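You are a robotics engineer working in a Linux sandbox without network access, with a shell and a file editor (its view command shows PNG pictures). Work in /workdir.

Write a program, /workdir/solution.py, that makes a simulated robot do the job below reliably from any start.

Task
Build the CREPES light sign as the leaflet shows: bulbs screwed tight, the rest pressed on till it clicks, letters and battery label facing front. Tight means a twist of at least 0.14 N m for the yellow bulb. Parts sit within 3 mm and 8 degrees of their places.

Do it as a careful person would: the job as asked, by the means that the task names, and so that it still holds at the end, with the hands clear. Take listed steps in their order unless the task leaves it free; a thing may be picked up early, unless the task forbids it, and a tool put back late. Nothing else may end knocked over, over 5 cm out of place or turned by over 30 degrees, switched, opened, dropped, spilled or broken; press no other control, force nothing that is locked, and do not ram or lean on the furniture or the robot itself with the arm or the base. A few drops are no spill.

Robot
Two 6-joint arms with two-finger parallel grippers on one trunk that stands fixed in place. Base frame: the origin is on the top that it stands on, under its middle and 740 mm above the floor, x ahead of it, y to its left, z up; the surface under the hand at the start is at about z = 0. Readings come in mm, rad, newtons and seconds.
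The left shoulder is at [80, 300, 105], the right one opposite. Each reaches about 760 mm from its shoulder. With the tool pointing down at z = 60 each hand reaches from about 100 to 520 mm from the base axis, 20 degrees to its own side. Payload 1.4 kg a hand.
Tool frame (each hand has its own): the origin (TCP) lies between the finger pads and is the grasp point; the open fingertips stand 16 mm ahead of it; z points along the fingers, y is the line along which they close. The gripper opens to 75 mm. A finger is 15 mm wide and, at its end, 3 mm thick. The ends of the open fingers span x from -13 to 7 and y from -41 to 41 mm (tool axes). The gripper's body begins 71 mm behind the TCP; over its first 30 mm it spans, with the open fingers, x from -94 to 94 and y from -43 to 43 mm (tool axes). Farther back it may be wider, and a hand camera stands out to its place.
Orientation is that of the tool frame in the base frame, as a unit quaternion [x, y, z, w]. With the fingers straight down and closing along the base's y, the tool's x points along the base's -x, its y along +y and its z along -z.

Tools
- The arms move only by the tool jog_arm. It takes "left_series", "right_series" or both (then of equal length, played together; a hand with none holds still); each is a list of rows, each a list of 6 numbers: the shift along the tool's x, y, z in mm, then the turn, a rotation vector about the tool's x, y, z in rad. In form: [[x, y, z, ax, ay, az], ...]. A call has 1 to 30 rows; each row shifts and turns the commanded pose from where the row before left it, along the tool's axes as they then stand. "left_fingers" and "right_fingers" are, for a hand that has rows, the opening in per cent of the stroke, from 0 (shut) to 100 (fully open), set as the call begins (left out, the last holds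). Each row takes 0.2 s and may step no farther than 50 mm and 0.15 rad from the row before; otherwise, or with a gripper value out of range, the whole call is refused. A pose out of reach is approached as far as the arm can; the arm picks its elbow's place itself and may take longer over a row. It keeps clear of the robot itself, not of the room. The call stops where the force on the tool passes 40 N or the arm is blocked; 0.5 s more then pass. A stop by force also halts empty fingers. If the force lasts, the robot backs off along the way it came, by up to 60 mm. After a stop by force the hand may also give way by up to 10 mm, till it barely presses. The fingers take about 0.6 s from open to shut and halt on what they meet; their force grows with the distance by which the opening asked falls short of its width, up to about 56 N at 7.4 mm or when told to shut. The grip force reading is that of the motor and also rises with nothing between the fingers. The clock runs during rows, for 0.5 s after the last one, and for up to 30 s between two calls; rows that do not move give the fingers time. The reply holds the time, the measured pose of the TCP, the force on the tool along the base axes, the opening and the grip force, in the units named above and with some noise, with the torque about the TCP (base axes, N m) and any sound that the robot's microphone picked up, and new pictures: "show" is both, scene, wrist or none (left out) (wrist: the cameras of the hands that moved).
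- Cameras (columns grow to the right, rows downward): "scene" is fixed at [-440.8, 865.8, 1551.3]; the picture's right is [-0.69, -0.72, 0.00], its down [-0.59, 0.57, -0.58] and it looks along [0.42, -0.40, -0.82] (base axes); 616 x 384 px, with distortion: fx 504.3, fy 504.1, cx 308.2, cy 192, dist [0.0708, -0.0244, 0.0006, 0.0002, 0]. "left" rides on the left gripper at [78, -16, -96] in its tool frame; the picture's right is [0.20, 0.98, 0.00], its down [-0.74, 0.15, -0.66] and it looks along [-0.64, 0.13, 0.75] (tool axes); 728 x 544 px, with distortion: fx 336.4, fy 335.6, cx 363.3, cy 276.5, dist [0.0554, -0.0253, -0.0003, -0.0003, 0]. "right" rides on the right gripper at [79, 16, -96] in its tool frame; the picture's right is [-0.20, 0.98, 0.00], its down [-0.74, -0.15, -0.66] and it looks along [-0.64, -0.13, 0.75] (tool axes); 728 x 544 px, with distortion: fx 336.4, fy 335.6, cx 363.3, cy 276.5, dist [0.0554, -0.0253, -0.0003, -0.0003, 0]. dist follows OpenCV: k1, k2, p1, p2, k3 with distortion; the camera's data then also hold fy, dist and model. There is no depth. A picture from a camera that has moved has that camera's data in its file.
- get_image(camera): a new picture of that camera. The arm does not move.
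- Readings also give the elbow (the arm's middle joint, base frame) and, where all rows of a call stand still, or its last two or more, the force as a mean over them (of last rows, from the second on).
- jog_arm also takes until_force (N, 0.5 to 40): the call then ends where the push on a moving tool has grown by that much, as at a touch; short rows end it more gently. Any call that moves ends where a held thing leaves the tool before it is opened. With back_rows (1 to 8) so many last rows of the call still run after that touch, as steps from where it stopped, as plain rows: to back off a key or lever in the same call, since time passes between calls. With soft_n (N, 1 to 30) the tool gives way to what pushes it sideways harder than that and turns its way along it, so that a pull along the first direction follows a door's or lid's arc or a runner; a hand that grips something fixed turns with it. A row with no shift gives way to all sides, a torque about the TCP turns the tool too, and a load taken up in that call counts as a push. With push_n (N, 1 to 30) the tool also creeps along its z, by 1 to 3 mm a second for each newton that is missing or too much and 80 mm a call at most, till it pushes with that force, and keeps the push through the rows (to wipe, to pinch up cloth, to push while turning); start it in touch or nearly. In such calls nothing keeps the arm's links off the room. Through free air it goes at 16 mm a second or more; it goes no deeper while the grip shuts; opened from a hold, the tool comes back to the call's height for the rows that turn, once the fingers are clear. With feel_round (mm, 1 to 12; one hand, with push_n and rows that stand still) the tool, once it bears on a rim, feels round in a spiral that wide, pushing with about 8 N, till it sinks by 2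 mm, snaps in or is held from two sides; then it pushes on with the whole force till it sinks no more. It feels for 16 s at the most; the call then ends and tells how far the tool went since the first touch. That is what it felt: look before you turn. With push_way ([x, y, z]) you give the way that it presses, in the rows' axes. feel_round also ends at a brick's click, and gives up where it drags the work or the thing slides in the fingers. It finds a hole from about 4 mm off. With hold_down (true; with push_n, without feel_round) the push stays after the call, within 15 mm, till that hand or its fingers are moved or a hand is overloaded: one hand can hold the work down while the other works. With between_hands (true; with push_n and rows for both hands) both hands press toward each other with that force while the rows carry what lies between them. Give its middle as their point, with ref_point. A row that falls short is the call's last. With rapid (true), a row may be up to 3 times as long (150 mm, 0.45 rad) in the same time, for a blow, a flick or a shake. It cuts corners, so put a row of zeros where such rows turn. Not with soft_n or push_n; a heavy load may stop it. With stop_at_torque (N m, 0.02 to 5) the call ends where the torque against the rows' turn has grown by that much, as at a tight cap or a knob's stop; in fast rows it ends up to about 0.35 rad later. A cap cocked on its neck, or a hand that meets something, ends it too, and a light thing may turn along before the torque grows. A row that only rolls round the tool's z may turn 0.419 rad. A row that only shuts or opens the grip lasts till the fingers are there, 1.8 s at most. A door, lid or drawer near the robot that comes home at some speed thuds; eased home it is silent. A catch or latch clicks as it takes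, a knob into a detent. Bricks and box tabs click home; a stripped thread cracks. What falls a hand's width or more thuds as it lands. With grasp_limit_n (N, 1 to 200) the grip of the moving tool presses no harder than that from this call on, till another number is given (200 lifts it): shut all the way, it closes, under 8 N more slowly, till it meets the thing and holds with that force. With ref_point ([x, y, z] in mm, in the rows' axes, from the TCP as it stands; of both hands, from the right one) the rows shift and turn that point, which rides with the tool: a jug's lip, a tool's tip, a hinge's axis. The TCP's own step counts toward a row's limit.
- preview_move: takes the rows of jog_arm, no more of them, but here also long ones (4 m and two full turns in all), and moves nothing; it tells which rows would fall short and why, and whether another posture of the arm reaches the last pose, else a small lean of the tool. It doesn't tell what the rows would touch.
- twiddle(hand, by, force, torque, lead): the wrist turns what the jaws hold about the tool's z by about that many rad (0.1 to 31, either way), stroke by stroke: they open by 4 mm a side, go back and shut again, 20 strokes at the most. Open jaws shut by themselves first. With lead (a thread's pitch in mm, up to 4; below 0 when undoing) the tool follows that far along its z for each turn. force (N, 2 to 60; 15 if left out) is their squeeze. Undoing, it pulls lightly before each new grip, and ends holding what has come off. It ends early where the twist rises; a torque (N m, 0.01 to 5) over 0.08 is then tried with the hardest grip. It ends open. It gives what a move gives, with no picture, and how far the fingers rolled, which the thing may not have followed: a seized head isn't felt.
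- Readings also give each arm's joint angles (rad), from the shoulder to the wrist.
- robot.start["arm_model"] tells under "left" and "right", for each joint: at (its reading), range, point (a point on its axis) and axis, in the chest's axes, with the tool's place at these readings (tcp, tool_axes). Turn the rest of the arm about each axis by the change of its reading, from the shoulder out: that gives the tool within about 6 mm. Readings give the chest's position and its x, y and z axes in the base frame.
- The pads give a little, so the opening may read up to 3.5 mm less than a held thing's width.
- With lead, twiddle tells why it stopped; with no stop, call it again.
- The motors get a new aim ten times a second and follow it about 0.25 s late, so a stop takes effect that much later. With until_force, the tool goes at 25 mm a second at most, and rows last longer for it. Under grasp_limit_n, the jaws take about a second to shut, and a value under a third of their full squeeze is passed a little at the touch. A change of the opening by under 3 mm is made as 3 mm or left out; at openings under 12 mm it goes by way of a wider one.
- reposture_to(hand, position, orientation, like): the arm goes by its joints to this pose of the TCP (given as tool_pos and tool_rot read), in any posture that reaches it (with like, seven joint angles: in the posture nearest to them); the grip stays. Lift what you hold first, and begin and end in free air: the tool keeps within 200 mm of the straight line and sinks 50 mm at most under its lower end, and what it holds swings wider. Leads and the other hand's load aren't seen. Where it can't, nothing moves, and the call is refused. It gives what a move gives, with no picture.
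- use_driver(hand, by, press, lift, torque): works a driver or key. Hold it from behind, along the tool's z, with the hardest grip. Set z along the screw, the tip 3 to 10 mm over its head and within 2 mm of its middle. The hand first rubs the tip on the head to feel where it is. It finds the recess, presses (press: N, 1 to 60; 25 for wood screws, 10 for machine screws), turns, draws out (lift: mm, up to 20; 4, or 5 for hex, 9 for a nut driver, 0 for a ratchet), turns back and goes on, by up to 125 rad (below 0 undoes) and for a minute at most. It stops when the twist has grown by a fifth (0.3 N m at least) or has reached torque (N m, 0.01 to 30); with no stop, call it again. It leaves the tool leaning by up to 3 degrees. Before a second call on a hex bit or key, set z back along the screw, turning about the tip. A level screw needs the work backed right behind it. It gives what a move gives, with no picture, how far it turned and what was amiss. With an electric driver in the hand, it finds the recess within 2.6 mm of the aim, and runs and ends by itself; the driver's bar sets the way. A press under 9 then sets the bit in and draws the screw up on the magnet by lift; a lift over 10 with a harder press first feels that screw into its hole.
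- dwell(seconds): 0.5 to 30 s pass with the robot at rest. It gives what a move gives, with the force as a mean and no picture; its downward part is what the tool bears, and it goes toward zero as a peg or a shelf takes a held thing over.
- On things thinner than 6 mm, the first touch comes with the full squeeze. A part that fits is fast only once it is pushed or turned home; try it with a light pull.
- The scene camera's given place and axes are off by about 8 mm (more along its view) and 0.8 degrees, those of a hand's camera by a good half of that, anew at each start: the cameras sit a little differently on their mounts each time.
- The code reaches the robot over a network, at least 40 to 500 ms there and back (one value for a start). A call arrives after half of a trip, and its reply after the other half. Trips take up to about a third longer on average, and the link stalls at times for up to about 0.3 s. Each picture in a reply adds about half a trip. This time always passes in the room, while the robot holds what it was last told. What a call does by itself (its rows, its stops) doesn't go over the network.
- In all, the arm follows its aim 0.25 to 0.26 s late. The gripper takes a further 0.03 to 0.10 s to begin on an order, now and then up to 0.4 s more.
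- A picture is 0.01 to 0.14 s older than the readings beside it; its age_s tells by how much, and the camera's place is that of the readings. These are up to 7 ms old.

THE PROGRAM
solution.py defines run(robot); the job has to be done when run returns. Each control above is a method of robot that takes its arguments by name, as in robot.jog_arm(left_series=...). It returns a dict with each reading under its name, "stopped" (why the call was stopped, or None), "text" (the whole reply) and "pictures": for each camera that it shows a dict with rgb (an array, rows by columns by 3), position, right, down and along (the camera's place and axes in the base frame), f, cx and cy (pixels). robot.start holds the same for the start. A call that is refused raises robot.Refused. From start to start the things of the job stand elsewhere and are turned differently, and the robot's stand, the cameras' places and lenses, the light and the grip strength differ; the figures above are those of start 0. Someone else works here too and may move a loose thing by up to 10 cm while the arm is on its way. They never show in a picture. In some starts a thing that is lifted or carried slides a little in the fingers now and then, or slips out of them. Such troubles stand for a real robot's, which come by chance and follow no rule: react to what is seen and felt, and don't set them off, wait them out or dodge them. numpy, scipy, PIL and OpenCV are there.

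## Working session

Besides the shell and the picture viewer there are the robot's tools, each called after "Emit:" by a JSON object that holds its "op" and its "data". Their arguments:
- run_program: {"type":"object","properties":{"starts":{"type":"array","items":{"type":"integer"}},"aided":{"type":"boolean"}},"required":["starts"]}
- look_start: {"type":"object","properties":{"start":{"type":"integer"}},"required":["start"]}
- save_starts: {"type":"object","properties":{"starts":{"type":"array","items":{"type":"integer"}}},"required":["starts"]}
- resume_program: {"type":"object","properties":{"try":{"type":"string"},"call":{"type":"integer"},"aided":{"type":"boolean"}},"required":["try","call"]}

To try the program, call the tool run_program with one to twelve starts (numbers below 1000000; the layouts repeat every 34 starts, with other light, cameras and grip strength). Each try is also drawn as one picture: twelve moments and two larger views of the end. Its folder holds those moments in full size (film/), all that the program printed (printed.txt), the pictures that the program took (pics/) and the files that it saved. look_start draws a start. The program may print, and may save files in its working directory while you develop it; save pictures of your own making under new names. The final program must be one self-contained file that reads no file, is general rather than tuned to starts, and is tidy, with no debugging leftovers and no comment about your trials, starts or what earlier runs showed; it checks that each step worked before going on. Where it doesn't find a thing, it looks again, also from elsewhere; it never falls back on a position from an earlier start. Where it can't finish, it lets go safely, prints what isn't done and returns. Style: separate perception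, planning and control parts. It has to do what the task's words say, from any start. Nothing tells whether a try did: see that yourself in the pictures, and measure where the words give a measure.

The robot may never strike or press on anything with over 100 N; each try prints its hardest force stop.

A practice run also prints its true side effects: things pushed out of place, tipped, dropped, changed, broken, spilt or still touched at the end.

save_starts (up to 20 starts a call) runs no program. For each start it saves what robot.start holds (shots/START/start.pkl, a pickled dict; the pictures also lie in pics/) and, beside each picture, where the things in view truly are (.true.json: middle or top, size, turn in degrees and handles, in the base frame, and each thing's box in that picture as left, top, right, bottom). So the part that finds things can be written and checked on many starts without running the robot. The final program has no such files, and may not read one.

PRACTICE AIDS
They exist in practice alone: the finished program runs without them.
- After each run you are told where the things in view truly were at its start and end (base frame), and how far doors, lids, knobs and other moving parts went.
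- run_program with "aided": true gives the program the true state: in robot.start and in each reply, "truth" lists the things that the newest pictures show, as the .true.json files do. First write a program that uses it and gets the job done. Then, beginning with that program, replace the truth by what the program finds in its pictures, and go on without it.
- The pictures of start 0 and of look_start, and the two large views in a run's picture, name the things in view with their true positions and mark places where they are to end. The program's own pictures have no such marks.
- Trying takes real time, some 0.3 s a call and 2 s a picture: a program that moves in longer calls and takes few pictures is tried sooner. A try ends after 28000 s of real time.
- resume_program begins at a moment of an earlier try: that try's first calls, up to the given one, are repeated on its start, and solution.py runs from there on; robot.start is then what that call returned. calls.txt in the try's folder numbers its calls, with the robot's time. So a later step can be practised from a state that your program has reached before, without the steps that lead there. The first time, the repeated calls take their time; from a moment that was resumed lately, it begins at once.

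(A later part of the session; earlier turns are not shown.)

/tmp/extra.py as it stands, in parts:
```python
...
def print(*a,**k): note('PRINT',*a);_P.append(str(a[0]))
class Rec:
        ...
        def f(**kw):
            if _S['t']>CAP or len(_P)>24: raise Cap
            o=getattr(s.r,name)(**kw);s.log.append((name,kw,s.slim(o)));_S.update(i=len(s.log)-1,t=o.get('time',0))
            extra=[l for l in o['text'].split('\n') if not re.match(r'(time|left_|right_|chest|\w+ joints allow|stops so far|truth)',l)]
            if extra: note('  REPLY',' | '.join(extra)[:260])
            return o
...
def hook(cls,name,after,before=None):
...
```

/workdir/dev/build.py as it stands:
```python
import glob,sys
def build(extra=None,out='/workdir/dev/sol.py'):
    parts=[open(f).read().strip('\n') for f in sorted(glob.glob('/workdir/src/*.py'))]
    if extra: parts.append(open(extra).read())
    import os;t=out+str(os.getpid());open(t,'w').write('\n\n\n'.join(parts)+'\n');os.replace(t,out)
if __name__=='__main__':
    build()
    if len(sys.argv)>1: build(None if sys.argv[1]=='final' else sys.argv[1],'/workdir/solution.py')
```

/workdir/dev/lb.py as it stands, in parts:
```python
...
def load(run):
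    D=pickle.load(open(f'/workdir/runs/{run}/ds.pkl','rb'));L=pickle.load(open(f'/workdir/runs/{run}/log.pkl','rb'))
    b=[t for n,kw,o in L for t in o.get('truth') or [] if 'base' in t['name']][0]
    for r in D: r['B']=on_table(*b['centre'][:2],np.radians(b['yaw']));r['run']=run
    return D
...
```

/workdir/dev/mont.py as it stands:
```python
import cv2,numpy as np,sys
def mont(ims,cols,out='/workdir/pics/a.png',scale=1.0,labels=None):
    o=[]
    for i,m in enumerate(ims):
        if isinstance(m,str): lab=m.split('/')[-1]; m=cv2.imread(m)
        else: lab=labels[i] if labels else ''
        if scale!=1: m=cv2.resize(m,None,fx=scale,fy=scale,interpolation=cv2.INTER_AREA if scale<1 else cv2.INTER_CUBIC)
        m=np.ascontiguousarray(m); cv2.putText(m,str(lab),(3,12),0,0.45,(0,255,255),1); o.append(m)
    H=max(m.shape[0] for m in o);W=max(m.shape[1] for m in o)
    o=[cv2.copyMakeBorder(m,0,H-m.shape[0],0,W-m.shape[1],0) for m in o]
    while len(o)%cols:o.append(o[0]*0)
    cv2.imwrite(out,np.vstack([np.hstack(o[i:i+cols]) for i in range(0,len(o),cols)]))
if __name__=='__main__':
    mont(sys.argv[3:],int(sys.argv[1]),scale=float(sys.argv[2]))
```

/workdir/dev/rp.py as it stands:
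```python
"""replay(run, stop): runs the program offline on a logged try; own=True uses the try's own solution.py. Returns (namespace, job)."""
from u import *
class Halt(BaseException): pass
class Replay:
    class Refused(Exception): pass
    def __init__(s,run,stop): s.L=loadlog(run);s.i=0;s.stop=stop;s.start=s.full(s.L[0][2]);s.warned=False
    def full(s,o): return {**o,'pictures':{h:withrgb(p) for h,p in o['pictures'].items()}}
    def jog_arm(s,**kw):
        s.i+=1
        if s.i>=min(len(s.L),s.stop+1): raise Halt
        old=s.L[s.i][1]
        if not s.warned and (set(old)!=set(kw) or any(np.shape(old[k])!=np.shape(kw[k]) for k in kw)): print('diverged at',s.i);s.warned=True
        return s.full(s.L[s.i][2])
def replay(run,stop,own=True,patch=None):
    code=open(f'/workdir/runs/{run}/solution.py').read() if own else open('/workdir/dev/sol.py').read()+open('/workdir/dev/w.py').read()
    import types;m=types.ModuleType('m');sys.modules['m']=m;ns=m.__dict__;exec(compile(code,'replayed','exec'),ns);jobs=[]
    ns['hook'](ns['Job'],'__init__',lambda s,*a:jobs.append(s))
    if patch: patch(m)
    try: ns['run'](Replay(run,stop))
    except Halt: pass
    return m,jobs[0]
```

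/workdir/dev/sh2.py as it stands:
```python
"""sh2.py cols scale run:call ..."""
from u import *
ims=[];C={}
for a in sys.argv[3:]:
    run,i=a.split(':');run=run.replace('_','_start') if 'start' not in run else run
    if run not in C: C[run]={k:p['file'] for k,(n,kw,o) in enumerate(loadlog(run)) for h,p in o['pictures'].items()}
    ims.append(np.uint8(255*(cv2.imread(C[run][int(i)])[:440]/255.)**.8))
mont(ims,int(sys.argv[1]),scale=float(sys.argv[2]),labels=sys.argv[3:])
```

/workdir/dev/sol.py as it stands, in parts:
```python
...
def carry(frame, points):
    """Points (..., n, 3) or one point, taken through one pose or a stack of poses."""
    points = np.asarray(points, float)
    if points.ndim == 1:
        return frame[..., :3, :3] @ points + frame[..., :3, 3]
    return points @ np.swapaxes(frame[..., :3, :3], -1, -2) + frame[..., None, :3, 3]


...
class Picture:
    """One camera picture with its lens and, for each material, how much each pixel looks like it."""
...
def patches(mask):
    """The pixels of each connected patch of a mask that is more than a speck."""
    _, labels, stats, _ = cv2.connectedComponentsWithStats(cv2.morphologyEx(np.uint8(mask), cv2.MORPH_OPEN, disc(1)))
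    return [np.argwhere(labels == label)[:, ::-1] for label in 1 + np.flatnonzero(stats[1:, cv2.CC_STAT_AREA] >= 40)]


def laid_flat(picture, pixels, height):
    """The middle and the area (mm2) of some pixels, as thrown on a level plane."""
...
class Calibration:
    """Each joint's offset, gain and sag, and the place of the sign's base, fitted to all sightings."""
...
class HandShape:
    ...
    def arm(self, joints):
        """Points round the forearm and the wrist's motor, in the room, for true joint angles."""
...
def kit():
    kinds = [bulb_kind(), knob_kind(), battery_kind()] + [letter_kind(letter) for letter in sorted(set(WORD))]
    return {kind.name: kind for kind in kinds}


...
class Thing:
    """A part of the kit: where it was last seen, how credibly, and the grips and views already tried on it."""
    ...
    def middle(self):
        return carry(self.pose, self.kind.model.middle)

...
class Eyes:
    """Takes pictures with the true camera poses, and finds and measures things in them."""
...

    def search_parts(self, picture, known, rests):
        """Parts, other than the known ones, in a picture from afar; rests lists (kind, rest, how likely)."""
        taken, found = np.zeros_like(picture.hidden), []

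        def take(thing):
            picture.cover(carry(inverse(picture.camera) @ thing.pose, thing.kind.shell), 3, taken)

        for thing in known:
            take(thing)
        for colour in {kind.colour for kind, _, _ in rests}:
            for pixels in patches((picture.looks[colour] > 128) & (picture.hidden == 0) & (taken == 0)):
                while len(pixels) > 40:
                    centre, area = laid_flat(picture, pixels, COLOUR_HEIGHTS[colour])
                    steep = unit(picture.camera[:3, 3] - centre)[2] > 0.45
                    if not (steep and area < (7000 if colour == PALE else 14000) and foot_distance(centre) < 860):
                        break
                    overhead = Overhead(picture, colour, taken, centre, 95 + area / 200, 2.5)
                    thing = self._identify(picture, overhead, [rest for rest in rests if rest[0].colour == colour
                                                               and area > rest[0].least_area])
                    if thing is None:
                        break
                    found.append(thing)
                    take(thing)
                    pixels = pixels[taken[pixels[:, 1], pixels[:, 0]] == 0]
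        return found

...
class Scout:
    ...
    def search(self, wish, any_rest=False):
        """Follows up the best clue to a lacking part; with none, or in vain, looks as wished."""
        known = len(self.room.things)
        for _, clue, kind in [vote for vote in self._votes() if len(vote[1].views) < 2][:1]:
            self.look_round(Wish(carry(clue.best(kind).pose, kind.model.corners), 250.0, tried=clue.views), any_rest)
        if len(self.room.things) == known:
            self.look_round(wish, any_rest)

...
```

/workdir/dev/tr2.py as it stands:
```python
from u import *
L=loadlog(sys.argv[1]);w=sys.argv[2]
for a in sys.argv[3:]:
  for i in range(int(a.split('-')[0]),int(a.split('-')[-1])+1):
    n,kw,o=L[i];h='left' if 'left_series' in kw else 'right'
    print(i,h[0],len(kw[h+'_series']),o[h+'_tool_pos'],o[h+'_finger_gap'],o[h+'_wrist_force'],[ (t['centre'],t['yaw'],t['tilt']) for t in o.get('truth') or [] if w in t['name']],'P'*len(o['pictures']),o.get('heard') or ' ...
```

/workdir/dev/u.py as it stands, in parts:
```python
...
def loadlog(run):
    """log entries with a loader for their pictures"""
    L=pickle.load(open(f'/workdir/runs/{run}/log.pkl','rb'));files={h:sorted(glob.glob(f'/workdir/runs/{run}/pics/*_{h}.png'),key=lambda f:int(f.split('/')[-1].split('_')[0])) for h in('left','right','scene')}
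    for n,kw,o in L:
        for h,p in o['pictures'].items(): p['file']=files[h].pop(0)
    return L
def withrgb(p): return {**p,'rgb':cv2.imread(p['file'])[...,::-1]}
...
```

View /workdir/pics/a.png

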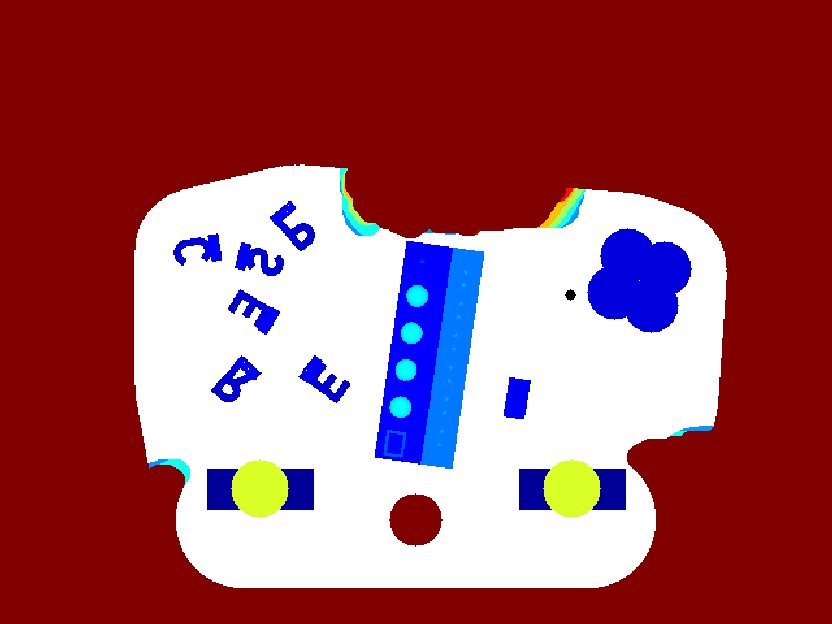

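```bash
cd /workdir; sed -n 110,170p src/55*.py
```

```text
    def alike(self, frame):
        """The poses that can not be told from one."""
        return frame @ SPINS if self.round else frame[None]

    def yaws(self, rest):
        """The turns on the table that make it look different."""
        return [0.0] if self.round and rest[2, 2] > 0.9 else np.radians(np.arange(0, 360, 10))


QUARTER = np.pi / 2
STAND_UP_LEANS = np.array([-130, -120, -110, -100, -90, -80, -70, -65, -60, -55, -50, -42])


def letter_kind(letter):
    model = letter_model(letter)
    skin, lying = model.skin(1), QUARTER + np.arctan2(5, 70)
    height = {"C": 72, "E": 78, "P": 67, "R": 67, "S": 72}[letter]
    grips = grips_round(skin, 0, (0, 0, height), 10, np.concatenate([STAND_UP_LEANS, -STAND_UP_LEANS]), 0.1, 66)
    grips += grips_round(skin, 0, (0, 0, height), 4, [-32, -24, -16, -8, 8, 16, 24, 32], 0.45, 45)
    grips += grips_round(skin, 0, (0, 0, 8.5), 7, np.outer([-1, 1], np.arange(60, 141, 10)).ravel(), 0.1)
    grips += grips_round(skin, 1, (0, 0, 81), -6, np.arange(-49, 50, 7), 0.0, 66)
    grips += grips_round(skin, 1, (0, 0, 75), 0, [-110, -90, -70, -60, 60, 70, 90, 110], 0.2)
    rests = [turn(0, lying), np.eye(3), turn(0, -lying), turn(1, -QUARTER), turn(1, QUARTER)]
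    return Kind(letter, model, RED, rests, 2, grips, 45.0, 700.0)


def battery_kind():
    model = battery_model()
    skin, grips = model.skin(1), []
    for height, upright in ((64, 0), (11, 180)):
        grips += grips_round(skin, 0, (0, 0, height), 6, upright + np.concatenate([STAND_UP_LEANS, -STAND_UP_LEANS]), 0.1, 66)
        for closing in (0, 1):
            grips += grips_round(skin, closing, (0, 0, height), 0, upright + np.arange(-40, 41, 8), 0.0, 45)
        grips += grips_round(skin, 1, (0, 0, height), 0, upright + np.array([-110, -90, -70, -60, 60, 70, 90, 110]), 0.2)
    grips += grips_round(skin, 0, (0, 0, 37.5), 6, np.outer([-1, 1], np.arange(50, 131, 10)).ravel(), 0.1)
    rests = [turn(0, QUARTER), np.eye(3), turn(0, -QUARTER), turn(0, np.pi), turn(1, QUARTER), turn(1, -QUARTER)]
    return Kind("battery", model, PALE, rests, 3, grips, 45.0, 800.0)


def knob_kind():
    model = knob_model()
    grips = grips_round(model.skin(1), 1, (0, 0, 12), 8, np.arange(-48, 49, 8), 0.0, 66)
    grips += grips_round(model.skin(1), 1, (0, 0, 10.5), 8, np.outer([-1, 1], np.arange(56, 181, 12)).ravel(), 0.2)
    return Kind("knob", model, PALE, [np.eye(3), turn(1, QUARTER)], 1, grips, 40.0, 250.0, True)


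def bulb_kind():
    model = bulb_model()
    grips = grips_round(model.skin(1), 1, (0, 0, GLOBE_CENTRE), 3, np.arange(-64, 65, 8), 0.0, 90)
    kind = Kind("bulb", model, YELLOW, [np.eye(3), turn(1, QUARTER - 0.16)], 0, grips, 20.0, 600.0, True)
    kind.rests[0] = shift(0, 0, BLOCK_FLOOR)
    return kind


def kit():
    kinds = [bulb_kind(), knob_kind(), battery_kind()] + [letter_kind(letter) for letter in sorted(set(WORD))]
    return {kind.name: kind for kind in kinds}
```

```bash
cd /workdir; grep -E "^(25[0-9]|26[0-9]|27[0-9]) " runs/015_start24/notes.txt | grep -v " look " | cut -c1-200 | head -24; cd dev; python3 tr2.py 015_start24 batt 251-255 | cut -c1-150; sed -n 1,60p ../src/60*.py
```

```text
251 713s things bat(733,-293)0.5
251 713s PLAN battery [ 733. -294.   15.] cpu 2.0
251 713s DRAG battery [ 733. -294.   15.] False right [-138.   81.    0.] 45 cpu 1.6
252 720s   sight battery 0.78 64 [ 1.7  0.4  0.5  0.6  0.8 -0. ]
255 730s   sight battery 0.09 15 [-1.   0.8  8.4 -0.   0.2 -0. ]
255 730s PRINT battery: the battery is not where it was
257 735s things
258 738s things
260 747s things bat(730,-290)0.3
260 747s PLAN battery [ 731. -290.   15.] cpu 1.8
260 747s DRAG battery [ 731. -290.   15.] False right [-138.  -22.    0.] 45 cpu 1.4
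262 760s   sight battery 0.92 80 [-2.2 -3.1  0.  -0.2  0.3 -0.2]
265 770s   sight battery 0.13 19 [ -7.3   0.7 -10.9  -0.1  -0.1   0. ]
265 770s PRINT battery: the battery is not where it was
267 774s things
268 778s   sight battery 0.41 56 [ 0.7  6.7  0.5 -0.2  0.1  0.6]
268 778s   label None
270 786s   sight battery 0.28 34 [ 6.7 -9.4  0.1  0.  -0.3  0. ]
270 786s   label None
272 794s   sight battery 0.28 51 [ 7.3 -2.4 -1.9  0.2  0.4 -1.7]
272 794s   label None
274 802s   sight battery 0.21 36 [ 2.   0.1  0.5 -0.2 -0.1 -0.8]
274 802s   label None
274 802s PLAN battery [377. -28.  81.] r/16>[240. -40.   1.]u r/16>[377. -28.  30.]u cpu 2.3
251 r 15 [623.1, -246.2, 186.4] 74.9 [2.5, 1.8, 0.3] [([744.0, -271.0, 14.0], -44.0, 90)] P 
252 r 9 [715.1, -283.7, 88.7] 0.0 [-4.8, 0.8, 0.1] [([744.0, -271.0, 14.0], -44.0, 90)] P 
253 r 17 [735.2, -272.7, 48.0] 0.0 [3.7, -0.3, 7.0] [([746.0, -271.0, 14.0], -44.0, 90)]  
254 r 17 [587.4, -196.0, 21.8] 0.0 [4.0, -1.0, 1.8] [([741.0, -268.0, 14.0], -45.0, 90)]  
255 r 5 [573.8, -194.2, 52.1] 0.0 [2.7, 0.2, -0.3] [([741.0, -268.0, 14.0], -45.0, 90)] P 
# ----------------------------------------------------------------------------------------------
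# Planning: free space and the ways through it
# ----------------------------------------------------------------------------------------------

MAP_CELL, MAP_CORNER, MAP_SHAPE = 2.5, np.array([-200.0, -800.0]), (480, 640)
LEAST_ROOM, LEAST_CLEARANCE, BACK_OFF = 0.03, 2.5, 42.0


def map_cells(points):
    cells = ((points[..., :2] - MAP_CORNER) / MAP_CELL).astype(np.int32)
    return cells[..., 0].clip(0, MAP_SHAPE[0] - 1), cells[..., 1].clip(0, MAP_SHAPE[1] - 1)


def stamp_column(heights, x, y, radius, top):
    mark = np.zeros(MAP_SHAPE, np.uint8)
    row, col = map_cells(np.array([x, y]))
    cv2.circle(mark, (int(col), int(row)), int(radius / MAP_CELL), 1, -1)
    np.maximum(heights, mark * np.int16(top), out=heights)


def stamp_points(heights, points):
    np.maximum.at(heights, map_cells(points), points[:, 2].astype(np.int16) + 1)


class Terrain:
    """The heights of all that stands on the table, widened in steps to tell how clear a point is."""

    STEPS = np.array([0, 1, 2, 3, 5, 7, 10])

    def __init__(self, heights):
        self.heights = np.stack([cv2.dilate(heights, disc(step)) for step in self.STEPS], -1)
        self.heights[self.heights == 0] = -100

    def clearances(self, points, margins=0.0):
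        """How clear (mm, up to 25) each point is; the table top counts three times as far."""
        over = points[..., 2:].astype(np.float32) - self.heights[map_cells(points)]
        beside = np.minimum(over, (self.STEPS * MAP_CELL).astype(np.float32)).max(-1)
        return np.minimum(beside - margins, 3 * (points[..., 2] - margins))

    def clearance(self, points):
        return self.clearances(points).min(-1)


class Reach:
    """What one arm can do in a given terrain; joints are readings, poses are true, and limits hold for both."""

    def __init__(self, shape, calibration, terrain):
        self.hand, self.shape, self.calibration, self.terrain = shape.hand, shape, calibration, terrain
        error = calibration.error(self.hand, calibration.USUAL_POSTURE)
        self.low, self.high = JOINT_LOW - np.minimum(error, 0.0), JOINT_HIGH - np.maximum(error, 0.0)

    def joints(self, tools):
        return self.calibration.read_joints(self.hand, tools)

    def room(self, tools):
        """How far (rad) the arm stays from its joints' limits, or as much from the robot's body."""
        joints = self.joints(tools)
        return np.minimum(joint_room(joints, self.low, self.high), LEAST_ROOM + body_gap(self.hand, joints) / 300.0)

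    def clearances(self, tools, gaps, load=None):
```

```bash
cd /workdir/dev; cat > t22.py <<'E'
from u import *
import glob,re
from scipy.spatial.transform import Rotation as Ro
for d in sorted(glob.glob('/workdir/runs/01[45]_start*')):
    try: N=open(d+'/notes.txt').read().split('\n')
    except: continue
    D=[(k,l) for k,l in enumerate(N) if ' DRAG ' in l and 'None' not in l]
    if not D: continue
    L=loadlog(d.split('/')[-1])
    for k,l in D:
        m=re.search(r'^(\d+) \S+ DRAG (\S+) \[(.*?)\] (\w+ )?(left|right) \[(.*?)\] (\d+)',l)
        name,p,h,pull=m[2],np.array(m[3].split(),float),m[5],np.array(m[6].split(),float)
        s=[int(x.split()[0]) for x in N[k:k+14] if ' sight ' in x][:2]
        if len(s)<2 or s[1]-s[0]>4: continue
        w=name if len(name)>1 else 'letter '+name.lower()
        def T(i): return sorted([np.array(t['centre']) for t in L[i][2]['truth'] if w in t['name']],key=lambda c:np.linalg.norm(c-p))
        try:
            a=T(s[0])[0];b=min(T(s[1]),key=lambda c:np.linalg.norm(c-a-pull/2))
        except: continue
        o=L[s[1]-1][2];R=Ro.from_quat(o[h+'_tool_rot']).as_matrix()
        print(d[-11:],name[:3],'r%d'%np.hypot(p[0]-80,abs(p[1])-300),'pull %d got %d'%(np.linalg.norm(pull),np.linalg.norm(b-a)),'down in tool',(-R[2]).round(1),'pull in tool',(R.T@pull/np.linalg.norm(pull)).round(1),'Fz',o[h+'_wrist_force'][2])
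E
python3 t22.py | grep -v "start18" | cut -c1-150
```

```text
014_start11 C r561 pull 159 got 151 down in tool [ 0.4 -0.4  0.8] pull in tool [ 0.9  0.2 -0.3] Fz 10.6
014_start11 C r497 pull 140 got 132 down in tool [-0.  -0.3  0.9] pull in tool [ 0.7 -0.7 -0.2] Fz 12.0
014_start14 R r548 pull 300 got 293 down in tool [ 0.3 -0.3  0.9] pull in tool [ 0.9 -0.2 -0.3] Fz 9.4
014_start14 kno r551 pull 139 got 121 down in tool [ 0.3 -0.4  0.9] pull in tool [ 0.9 -0.2 -0.4] Fz 10.8
014_start15 P r490 pull 40 got 30 down in tool [-0.   0.4  0.9] pull in tool [-0.8  0.5 -0.2] Fz 10.0
/014_start2 P r548 pull 119 got 112 down in tool [0.3 0.3 0.9] pull in tool [ 0.9  0.2 -0.4] Fz 11.5
/014_start4 bat r484 pull 40 got 40 down in tool [-0.   0.3  1. ] pull in tool [ 0.9  0.4 -0.1] Fz 7.1
/014_start4 bat r478 pull 220 got 211 down in tool [-0.  -0.3  0.9] pull in tool [-1.  -0.2 -0.1] Fz 9.0
/014_start6 P r507 pull 59 got 48 down in tool [-0.  -0.3  1. ] pull in tool [ 0.3 -0.9 -0.3] Fz 12.4
/014_start7 P r580 pull 120 got 113 down in tool [0.6 0.  0.8] pull in tool [ 0.6  0.5 -0.5] Fz 9.2
/014_start8 R r418 pull 119 got 116 down in tool [-0.  -0.3  0.9] pull in tool [ 0.9 -0.4 -0.1] Fz 11.3
/014_start8 E r156 pull 60 got 46 down in tool [-0.2  0.2  1. ] pull in tool [-0.6  0.7 -0.3] Fz 9.5
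015_start17 E r560 pull 119 got 107 down in tool [0.6 0.  0.8] pull in tool [ 0.7  0.3 -0.6] Fz 10.4
015_start17 kno r520 pull 40 got 21 down in tool [ 0.3 -0.4  0.9] pull in tool [-0.2 -0.9 -0.3] Fz 10.4
015_start19 kno r553 pull 60 got 0 down in tool [-0.5 -0.2  0.8] pull in tool [-0.1 -1.  -0.2] Fz 1.6
015_start19 kno r543 pull 59 got 43 down in tool [ 0.  -0.3  1. ] pull in tool [ 0.3 -0.9 -0.3] Fz 8.9
015_start20 P r521 pull 79 got 68 down in tool [-0.1  0.2  1. ] pull in tool [-0.4  0.9 -0.2] Fz 10.9
015_start21 E r631 pull 159 got 152 down in tool [-0.   0.6  0.8] pull in tool [ 0.5  0.7 -0.5] Fz 8.7
015_start21 S r514 pull 79 got 67 down in tool [-0.  -0.3  1. ] pull in tool [-0.1 -1.  -0.3] Fz 10.6
015_start23 bat r531 pull 80 got 73 down in tool [0.3 0.3 0.9] pull in tool [ 0.9 -0.4 -0.1] Fz 11.7
015_start24 bat r653 pull 160 got 4 down in tool [0.1 0.7 0.7] pull in tool [-0.6  0.6 -0.5] Fz 1.8
015_start24 bat r651 pull 139 got 14 down in tool [0.  0.7 0.7] pull in tool [ 0.1  0.7 -0.7] Fz 1.7
015_start24 bat r638 pull 120 got 110 down in tool [0.  0.7 0.7] pull in tool [-0.   0.7 -0.7] Fz 7.4
015_start26 S r426 pull 79 got 64 down in tool [-0.   0.3  1. ] pull in tool [-0.1  0.9 -0.3] Fz 11.2
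015_start26 R r104 pull 100 got 91 down in tool [-0.5  0.   0.9] pull in tool [-0.6 -0.7 -0.3] Fz 8.7
015_start27 E r533 pull 80 got 68 down in tool [0.  0.8 0.6] pull in tool [-0.7  0.5 -0.6] Fz 7.3
015_start28 kno r576 pull 139 got 130 down in tool [ 0.  -0.5  0.9] pull in tool [-1.  0.  0.] Fz 8.8
015_start28 kno r556 pull 80 got 3 down in tool [ 0.5 -0.4  0.8] pull in tool [-0.8 -0.4  0.4] Fz 4.5
015_start28 kno r553 pull 80 got 0 down in tool [ 0.4 -0.6  0.7] pull in tool [-0.9 -0.3  0.2] Fz 0.4
015_start28 kno r557 pull 159 got 142 down in tool [ 0.5 -0.4  0.8] pull in tool [-0.5 -0.8 -0.2] Fz 9.8
015_start28 kno r481 pull 120 got 102 down in tool [-0.   0.2  1. ] pull in tool [ 0.9  0.5 -0.1] Fz 16.5
```

```bash
cd /workdir; grep -E "^(26[0-9]|27[0-9]|2[89][0-9]|3[01][0-9]|32[0-5]) " runs/015_start21/notes.txt | cut -c1-110 | grep -v "things $" | head -60 | sed 's/look/lk/' | awk '{printf "%s%s", $0, (NR%2?" ## ":"\n")}'; cd dev; python3 sh2.py 4 0.42 015_21:264 015_21:266 015_21:268 015_21:269 015_21:271 015_21:273 015_21:275 015_21:277 2>&1 | tail -1
```

```text
262 750s   took 39.70 [-3.7  0.  -0.   0.  -1.  -0. ] F [-0.3, 2.0, 5.2] ## 263 753s   REPLY stopped in row 9 (right hand): the held thing left the tool; the commanded pose is now the me
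263 753s PRINT battery: the battery slipped out of the fingers ## 264 755s lk 273.00 ('right', [452.0, -314.0, 310.0])
264 755s things ## 265 760s lk 273.00 ('right', [374.0, -163.0, 276.0])
265 760s things ## 266 763s lk 273.00 ('right', [353.0, -431.0, 260.0])
266 763s things ## 267 769s lk 416.00 ('right', [349.0, -128.0, 405.0])
267 769s things ## 269 779s lk 416.00 ('left', [370.0, -16.0, 411.0])
269 779s things ## 271 787s lk 416.00 ('right', [256.0, -479.0, 324.0])
271 787s things ## 272 790s lk 420.00 ('right', [246.0, -476.0, 320.0])
272 790s things ## 274 798s lk 420.00 ('left', [256.0, 353.0, 295.0])
274 798s things ## 276 806s lk 420.00 ('right', [235.0, -243.0, 319.0])
276 806s things ## 278 815s lk 420.00 ('left', [382.0, 363.0, 349.0])
278 815s things ## 279 819s lk 250.00 ('left', [530.0, 91.0, 279.0])
279 819s things ## 281 828s lk 420.00 ('right', [385.0, -195.0, 389.0])
281 828s things ## 282 831s lk 250.00 ('right', [438.0, 69.0, 291.0])
282 831s things ## 283 836s lk 420.00 ('right', [286.0, -373.0, 279.0])
283 836s things ## 285 843s lk 420.00 ('left', [301.0, -89.0, 330.0])
285 843s things ## 286 848s lk 420.00 ('left', [291.0, 310.0, 335.0])
286 848s things ## 288 855s lk 420.00 ('right', [350.0, 62.0, 445.0])
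288 855s things ## 290 866s lk 420.00 ('left', [370.0, 252.0, 294.0])
290 866s things ## 292 876s lk 420.00 ('right', [174.0, -316.0, 242.0])
292 876s things ## 294 886s lk 420.00 ('left', [371.0, -19.0, 408.0])
294 886s things ## 294 886s PRINT battery: no battery was found
295 890s lk 420.00 ('left', [312.0, 163.0, 333.0]) ## 295 890s things
297 898s lk 420.00 ('right', [379.0, -452.0, 345.0]) ## 297 898s things
299 908s lk 420.00 ('left', [148.0, 8.0, 405.0]) ## 299 908s things
301 917s lk 250.00 ('right', [498.0, -45.0, 292.0]) ## 301 917s things
303 925s lk 420.00 ('left', [492.0, 316.0, 275.0]) ## 303 925s things
304 929s lk 250.00 ('left', [412.0, 23.0, 296.0]) ## 304 929s things
306 935s lk 420.00 ('right', [244.0, -449.0, 317.0]) ## 306 935s things
307 940s lk 250.00 ('right', [480.0, -215.0, 283.0]) ## 307 940s things
KeyError: 268
```

```bash
cd /workdir/dev; python3 sh2.py 3 0.5 015_21:264 015_21:265 015_21:266 015_21:267 015_21:281 015_21:307 2>&1 | tail -1; python3 tr2.py 015_start21 batt 262-264 | cut -c1-170; sed -n 1,74p ../src/42*.py
```

```text
262 r 1 [473.2, -231.3, 17.1] 39.7 [-0.3, 2.0, 5.2] [([485.0, -261.0, 14.0], -161.0, 90)]  
263 r 22 [447.6, -209.9, 134.1] 0.0 [-2.2, -1.2, -1.0] [([559.0, -179.0, 14.0], -44.0, 90)] P 
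264 r 7 [471.6, -227.7, 208.2] 74.9 [-0.8, 0.3, 0.8] [([559.0, -179.0, 14.0], -44.0, 90)] P 
# ----------------------------------------------------------------------------------------------
# Perception: searching a picture for things
# ----------------------------------------------------------------------------------------------


def patches(mask):
    """The pixels of each connected patch of a mask that is more than a speck."""
    _, labels, stats, _ = cv2.connectedComponentsWithStats(cv2.morphologyEx(np.uint8(mask), cv2.MORPH_OPEN, disc(1)))
    return [np.argwhere(labels == label)[:, ::-1] for label in 1 + np.flatnonzero(stats[1:, cv2.CC_STAT_AREA] >= 40)]


def laid_flat(picture, pixels, height):
    """The middle and the area (mm2) of some pixels, as thrown on a level plane."""
    eye, some = picture.camera[:3, 3], pixels[::1 + len(pixels) // 400]
    rays = picture.rays(some) @ picture.camera[:3, :3].T
    depths = (height - eye[2]) / np.minimum(rays[:, 2], -1e-3)
    areas = depths ** 3 / (picture.focal.prod() * (eye[2] - height))
    return np.average(eye + rays * depths[:, None], 0, areas), areas.mean() * len(pixels)


@dataclass
class Match:
    """A pose and the area (mm2) that speaks for it; that as a share of the thing; how much of its place shows."""
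    pose: np.ndarray
    gain: float
    agreement: float
    shown: float


class Overhead:
    """A part of a picture laid flat on a level plane, where drawings of things are slid over it."""

    def __init__(self, picture, colour, taken, centre, half, cell):
        self.eye, self.colour, self.centre, self.cell = picture.camera[:3, 3], colour, centre, cell
        span = cell * np.arange(-int(half / cell), int(half / cell) + 1)
        pixels = picture.pixels_of(centre + np.stack(np.meshgrid(span, span, [0.0], indexing="ij"), -1)[:, :, 0])
        cells = np.clip(pixels, 0, picture.size - 1).astype(int)
        shown = picture.shows(pixels) & (taken[cells[..., 1], cells[..., 0]] == 0)
        self.layers = np.float32(np.stack([shown * picture.look_of(colour, pixels),
                                           shown * picture.look_of(BLACK, pixels), shown], -1))

    def draw(self, skin, materials, frame):
        """The materials that the camera would see, and the cell of the drawing's corner from the centre."""
        points = carry(frame, skin) - self.eye
        flat = self.eye[:2] + points[:, :2] * (self.centre[2] - self.eye[2]) / points[:, 2:] - self.centre[:2]
        cells = np.round(flat / self.cell).astype(int)
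        corner = cells.min(0) - 3
        drawing = np.zeros(np.minimum(cells.max(0) - corner + 4, len(self.layers)), np.uint8)
        order = np.argsort(-np.sum(points ** 2, 1))
        drawing[tuple(np.minimum(cells - corner, np.array(drawing.shape) - 1)[order].T)] = materials[order]
        return drawing, corner

    def match(self, skin, materials, frame):
        """The best shift of a thing that is posed over the origin."""
        frame = shift(*self.centre[:2], 0) @ frame
        drawing, corner = self.draw(skin, materials, frame)
        own, dark, body = np.float32(drawing == self.colour), np.float32(drawing == BLACK), np.uint8(drawing > 0)
        ring = cv2.dilate(body, disc(3)) - cv2.dilate(body, disc(1))
        gains = cv2.matchTemplate(self.layers, np.dstack([2 * own - dark - ring, 2 * dark, -own - dark]), cv2.TM_CCORR)
        row, col = np.unravel_index(gains.argmax(), gains.shape)
        shown = self.layers[row:row + len(own), col:col + own.shape[1], 2]
        place = cv2.fillConvexPoly(ring, cv2.convexHull(cv2.findNonZero(body)), 1) > 0
        moved = (np.array([row, col]) - len(self.layers) // 2 - corner) * self.cell
        return Match(shift(*moved, 0) @ frame, gains[row, col] * self.cell ** 2,
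                     gains[row, col] / max(np.sum(shown * (own + dark)), 1.0), shown[place].mean())

    def best(self, model, skin, rest, yaws):
        """The best match of a model in one rest; only the upper faces of pale things show their colour."""
        materials = model.material_at(skin)
        if self.colour == PALE:
            points = carry(rest, skin)
            inner = model.material_at(carry(inverse(rest), points + 2.5 * unit(points * [1, 1, 0]))) != NOTHING
            materials = np.where(inner & (points[:, 2] > points[:, 2].max() - 2.5), PALE, STEEL)
        return max((self.match(skin, materials, on_table(0, 0, yaw) @ rest) for yaw in yaws), key=lambda match: match.gain)
```

View /workdir/pics/a.png

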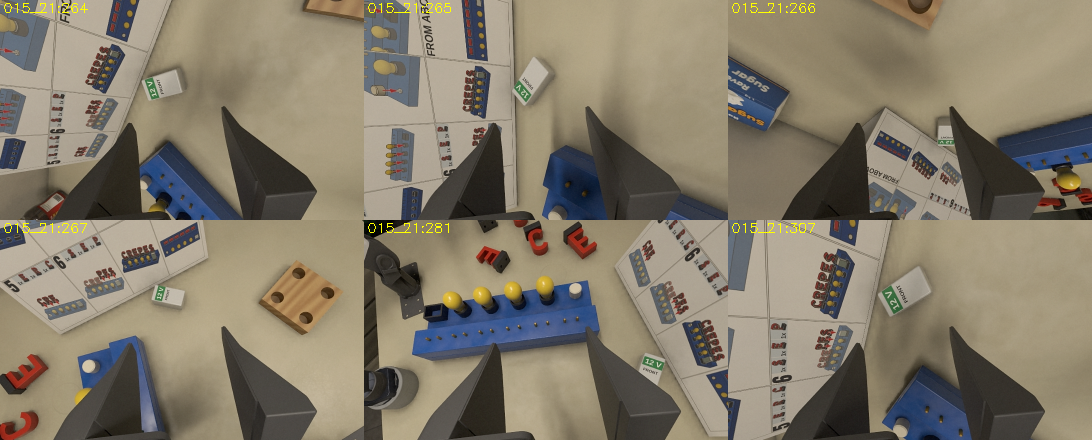

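```bash
cd /workdir/dev; cat > t23.py <<'E'
from rp import *
P=[]
def patch(m):
    m.hook(m.Eyes,'search_parts',lambda s,r,b,p,k,rests:P.append((m._S['i'],p,list(k),rests)))
m,job=replay('015_start21',312,patch=patch)
import copyreg
out=[]
for i,p,k,rests in P:
    if i>=264: out.append((i,p.arm.hand,p.camera,p.hidden,[(t.kind.name,t.pose) for t in k]))
pickle.dump((out,job.rig.calibration.__dict__.keys() and None),open('/tmp/t23.pkl','wb'))
ims=[]
for i,p,k,rests in P:
    if i in(264,265,267,281,307,309):
        ims.append(np.dstack([p.looks[m.PALE],p.looks[m.GREEN],p.looks[m.STEEL]//2])[:440])
        for px in m.patches((p.looks[m.PALE]>128)&(p.hidden==0)):
            c,a=m.laid_flat(p,px,24.)
            if np.linalg.norm(c[:2]-[559,-179])<70: print(i,c.round(),round(a),len(px))
mont(ims,3,scale=.5)
E
python3 t23.py | tail -30; sed -n 1,110p ../src/40*.py
```

```text
312 985s real 115.87 cpu 116.01 5 prints, last: ['battery: the battery does not lie as was thought']
264 [ 546. -209.   24.] 2128 2489
264 [ 572. -184.   24.] 677 678
265 [ 572. -183.   24.] 691 681
267 [ 577. -183.   24.] 739 446
281 [ 572. -181.   24.] 703 691
307 [ 544. -208.   24.] 2065 4035
307 [ 569. -185.   24.] 641 1074
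307 [ 579. -174.   24.] 288 454
309 [ 609. -203.   24.] 13628 38414
309 [ 577. -179.   24.] 703 2052
# ----------------------------------------------------------------------------------------------
# Perception: pictures and fitting models to them
# ----------------------------------------------------------------------------------------------


def ramp(values, low, high):
    return np.clip((values - low) / (high - low), 0.0, 1.0)


def disc(radius):
    return np.uint8(np.hypot(*np.mgrid[-radius:radius + 1, -radius:radius + 1]) <= radius + 0.4)


def commonest(values):
    counts, borders = np.histogram(values, 60)
    peak = np.argmax(ndimage.uniform_filter1d(counts, 5))
    return (borders[peak] + borders[peak + 1]) / 2


class Picture:
    """One camera picture with its lens and, for each material, how much each pixel looks like it."""

    def __init__(self, shot):
        axes = np.array([shot["right"], shot["down"], shot["along"]], float).T
        self.given = pose(Rotation.from_matrix(axes).as_matrix(), shot["position"])
        self.camera = self.given
        self.focal = np.array([shot["f"], shot.get("fy", shot["f"])], float)
        self.centre = np.array([shot["cx"], shot["cy"]], float) - 0.5
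        self.lens = np.array(shot.get("dist", np.zeros(5)), float)
        self.rgb = cv2.GaussianBlur(np.asarray(shot["rgb"], np.float32), (0, 0), 0.7)
        self.size = np.array(self.rgb.shape[1::-1])
        self.hidden = np.zeros(self.rgb.shape[:2], np.uint8)
        self.looks = self._classify()

    def _classify(self):
        red, green, blue = cv2.split(cv2.GaussianBlur(self.rgb, (0, 0), 0.6) + 4.0)
        bright = np.maximum(np.maximum(red, green), blue)
        looks = np.zeros((TABLE + 1,) + red.shape, np.float32)
        looks[NOTHING] = 1.0
        looks[BLUE] = ramp((blue - red) / (blue + red + 30.0), 0.04, 0.16)
        looks[RED] = np.maximum(ramp(red / green, 1.45, 2.1), ramp(red - green, 24.0, 42.0))
        looks[RED] *= ramp((green - blue) / np.maximum(red - green, 1.0), 0.55, 0.38)
        redness = np.maximum(np.log(red / green) - 0.11, 0.01)
        looks[RED] *= ramp(redness / cv2.dilate(redness, disc(3)), 0.28, 0.48)
        looks[YELLOW] = ramp(green / blue, 1.6, 2.3) * ramp(red / green, 1.55, 1.42)
        looks[BRASS] = ramp(blue / red, 1.3, 0.9)
        looks[STEEL] = (1 - looks[[BLUE, RED, YELLOW]].max(0)) * ramp(bright, 14.0, 28.0)
        cool, warm = (cv2.GaussianBlur(np.log(channel / green), (0, 0), 1.0) for channel in (blue, red))
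        beige = (cool > -0.42) & (cool < -0.19) & (warm > 0.0) & (warm < 0.22) & (green > 60.0)
        usual = [commonest(tint[beige]) for tint in (cool, warm)] if beige.sum() > 500 else [-0.27, 0.11]
        cool, warm, light = cool - usual[0], warm - usual[1], green / (np.median(green[beige]) if beige.any() else 140.0)
        plain = np.float32((np.abs(cool) < 0.09) & (np.abs(warm) < 0.07) & (light > 0.5))
        sheen = np.maximum(cv2.blur(cool * plain, (71, 71)) / (cv2.blur(plain, (71, 71)) + 0.02), 0.0)
        looks[PALE] = ramp(np.abs(warm + 0.01), 0.10, 0.07) * ramp(light, 0.35, 0.5)
        looks[PALE] *= ramp(cool - sheen, 0.025, 0.06) * ramp(cool, 0.36, 0.28)
        looks[BLACK] = ramp(bright, 105.0, 65.0) * ramp(blue - red, 45.0, 25.0) * (1 - looks[RED])
        looks[BLACK] *= 0.52 + 0.48 * ramp(cool, 0.04, 0.12) * ramp(cool, 0.65, 0.45)
        looks[GREEN] = ramp(warm, -0.22, -0.34) * ramp(green / blue, 1.0, 1.1) * ramp(green - red, 3.0, 9.0)
        looks[PALE] = np.maximum(looks[PALE], looks[GREEN])
        looks[TABLE] = ramp(np.abs(warm), 0.07, 0.05) * ramp(cool, 0.05, 0.035) * ramp(cool, -0.16, -0.12)
        looks[TABLE] *= ramp(light, 0.48, 0.58)
        nearby = (cv2.blur(green * looks[TABLE], (91, 91)) + 0.02 * green / light) / (cv2.blur(looks[TABLE], (91, 91)) + 0.02)
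        light_strip = cv2.morphologyEx(ramp(looks[RED], 0.1, 0.5), cv2.MORPH_CLOSE, disc(8)) * ramp(red / nearby, 1.25, 1.35)
        looks[RED] = np.maximum(looks[RED], light_strip)
        return np.uint8(255 * looks)

    def look_of(self, materials, pixels):
        """How much (0 to 1) each pixel looks like the material given for it."""
        cells = np.clip(np.round(pixels), 0, self.size - 1).astype(int)
        return self.looks[materials, cells[..., 1], cells[..., 0]] / 255.0

    def project(self, points):
        """Pixels of points given in the camera's axes."""
        flat = points[..., :2] / np.maximum(points[..., 2:], 1e-3)
        square = np.minimum(np.sum(flat ** 2, -1, keepdims=True), 2.5)
        k1, k2, p1, p2, k3 = self.lens
        x, y = flat[..., :1], flat[..., 1:]
        skew = np.concatenate([2 * p1 * x * y + p2 * (square + 2 * x * x),
                               2 * p2 * x * y + p1 * (square + 2 * y * y)], -1)
        skew = np.clip(skew, -0.01, 0.01)
        return (flat * (1 + square * (k1 + square * (k2 + square * k3))) + skew) * self.focal + self.centre

    def rays(self, pixels):
        """Directions, in the camera's axes, of pixels."""
        matrix = np.array([[self.focal[0], 0, self.centre[0]], [0, self.focal[1], self.centre[1]], [0, 0, 1]])
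        flat = cv2.undistortPoints(np.asarray(pixels, float).reshape(-1, 1, 2), matrix, self.lens)[:, 0]
        return np.c_[flat, np.ones(len(flat))]

    def pixels_of(self, points):
        """Pixels of points given in the room."""
        return self.project(carry(inverse(self.camera), points))

    def colours(self, pixels):
        pixels = np.asarray(pixels, np.float32)
        return cv2.remap(self.rgb, pixels[..., 0], pixels[..., 1], cv2.INTER_LINEAR, borderMode=cv2.BORDER_REPLICATE)

    def shows(self, pixels, border=3):
        """Which pixels lie in the picture and are not covered by the hand."""
        within = np.all((pixels > border) & (pixels < self.size - 1 - border), -1)
        cells = np.clip(pixels, 0, self.size - 1).astype(int)
        return within & (self.hidden[cells[..., 1], cells[..., 0]] == 0)

    def cover(self, points, grow, mask=None):
        """Marks the hull of points (camera axes) as hiding what lies behind it."""
        points = points[points[:, 2] > 8.0]
        if len(points) > 2:
            hull = cv2.convexHull(np.int32(np.clip(self.project(points), -4000, 4000)))
            mask = self.hidden if mask is None else mask
            cv2.fillConvexPoly(mask, hull, 1)
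            cv2.polylines(mask, [hull], True, 1, 2 * grow + 1)
```

View /workdir/pics/a.png

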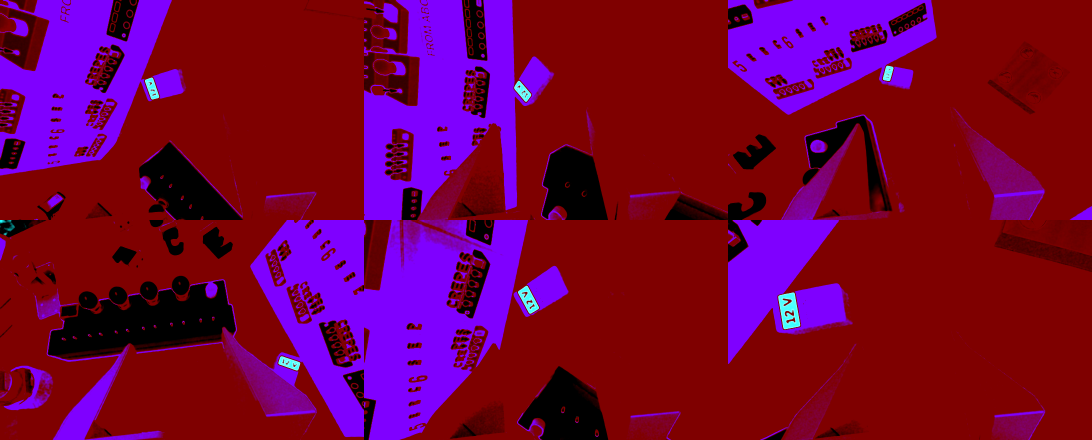

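```bash
cd /workdir/dev; cat > t23.py <<'E'
from rp import *
import dill_free if False else None
E
cat > t23.py <<'E'
from rp import *
P=[]
def patch(m):
    m.hook(m.Eyes,'search_parts',lambda s,r,b,p,k,rests:P.append((m._S['i'],p,list(k),rests)))
m,job=replay('015_start21',312,patch=patch)
L=loadlog('015_start21')
pickle.dump([(i,p.arm.hand,p.camera,p.tool,p.joints,p.hidden,[(t.kind.name,t.pose) for t in k]) for i,p,k,rests in P if i>=264]+[job.rig.calibration.__dict__],open('/tmp/t23.pkl','wb'))
E
sed -i 's/+\[job.rig.calibration.__dict__\]//' t23.py; python3 t23.py | tail -1
cat > t24.py <<'E'
from u import *
import types
m=types.ModuleType('m');sys.modules['m']=m;exec(open('/workdir/dev/sol.py').read(),m.__dict__)
L=loadlog('015_start21');kinds=m.kit();cal=m.Calibration();rig=types.SimpleNamespace(calibration=cal);eyes=m.Eyes(rig,kinds);k=kinds['battery']
V='-v' in sys.argv
def wrap(cls,name,f):
    old=getattr(cls,name)
    def new(*a,**kw):
        r=old(*a,**kw);V and f(r,*a);return r
    setattr(cls,name,staticmethod(new) if name=='_stands_alone' else new)
near=lambda p:np.linalg.norm(p[:2]-[555,-195])<50
wrap(m.Overhead,'best',lambda r,*a:near(m.carry(r.pose,k.model.middle)) and print('  match %.0f %.2f %.2f'%(r.gain,r.agreement,r.shown),end=''))
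wrap(m.Eyes,'measure_resting',lambda r,*a:near(m.carry(r[1],k.model.middle)) and print('  FIT %.2f/%d'%(r[0].support,r[0].count),end=''))
wrap(m.Eyes,'_stands_alone',lambda r,*a:print('  alone',r,end=''))
for i,h,cam,tool,j,hid,known in pickle.load(open('/tmp/t23.pkl','rb')):
    if V and i not in(264,265,267,307): continue
    p=m.Picture(withrgb(L[i][2]['pictures'][h]));p.camera,p.tool,p.joints,p.hidden=cam,tool,j,hid;p.arm=types.SimpleNamespace(hand=h)
    r=eyes.search_parts(p,[m.Thing(kinds[n],q) for n,q in known],[(k,rest,1 if n==0 else .8) for n,rest in enumerate(k.rests)])
    if r or V: print(i,[(t.middle.round().tolist(),round(t.credit,2)) for t in r])
E
python3 build.py; python3 t24.py -v | cut -c1-420; python3 t24.py
```

```text
312 985s real 119.11 cpu 119.15 5 prints, last: ['battery: the battery does not lie as was thought']
  alone False  alone False264 []
265 []
267 []
  alone False  alone False307 []
278 [([632.0, 70.0, 10.0], np.float64(0.02))]
299 [([612.0, -25.0, 14.0], np.float64(0.01))]
306 [([609.0, -323.0, 5.0], np.float64(0.1)), ([538.0, -184.0, 7.0], np.float64(0.12))]
310 [([553.0, -198.0, 1.0], np.float64(0.58))]
```

```bash
cd /workdir/dev; cat >> t24.py <<'E'
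    if V and i==264:
        for px in m.patches((p.looks[m.PALE]>128)&(p.hidden==0)):
            c,a=m.laid_flat(p,px,24.);print('   patch',c.round(),round(a),len(px))
        print([(n,q[:3,3].round().tolist()) for n,q in known][:3],(p.hidden>0).mean())
E
python3 t24.py -v | cut -c1-300 | head -20
```

```text
  alone False  alone False264 []
   patch [798.  34.  24.] 137176 63826
   patch [ 772. -237.   24.] 95 109
   patch [ 888. -141.   24.] 1150 764
   patch [ 666. -203.   24.] 96 100
   patch [908. -79.  24.] 187 94
   patch [ 687. -174.   24.] 66 58
   patch [ 546. -209.   24.] 2128 2489
   patch [ 572. -184.   24.] 677 678
   patch [ 705. -124.   24.] 70 48
   patch [930.  56.  24.] 509 152
   patch [938.  86.  24.] 212 57
   patch [950. 118.  24.] 203 49
   patch [962. 151.  24.] 232 50
   patch [973. 185.  24.] 227 44
   patch [515. -41.  24.] 144 77
   patch [500.  55.  24.] 638 235
   patch [793. 452.  24.] 3366 342
[('E', [366.0, 232.0, 16.0]), ('S', [460.0, 442.0, 16.0]), ('C', [480.0, 305.0, 16.0])] 0.318926248383969
265 []
```

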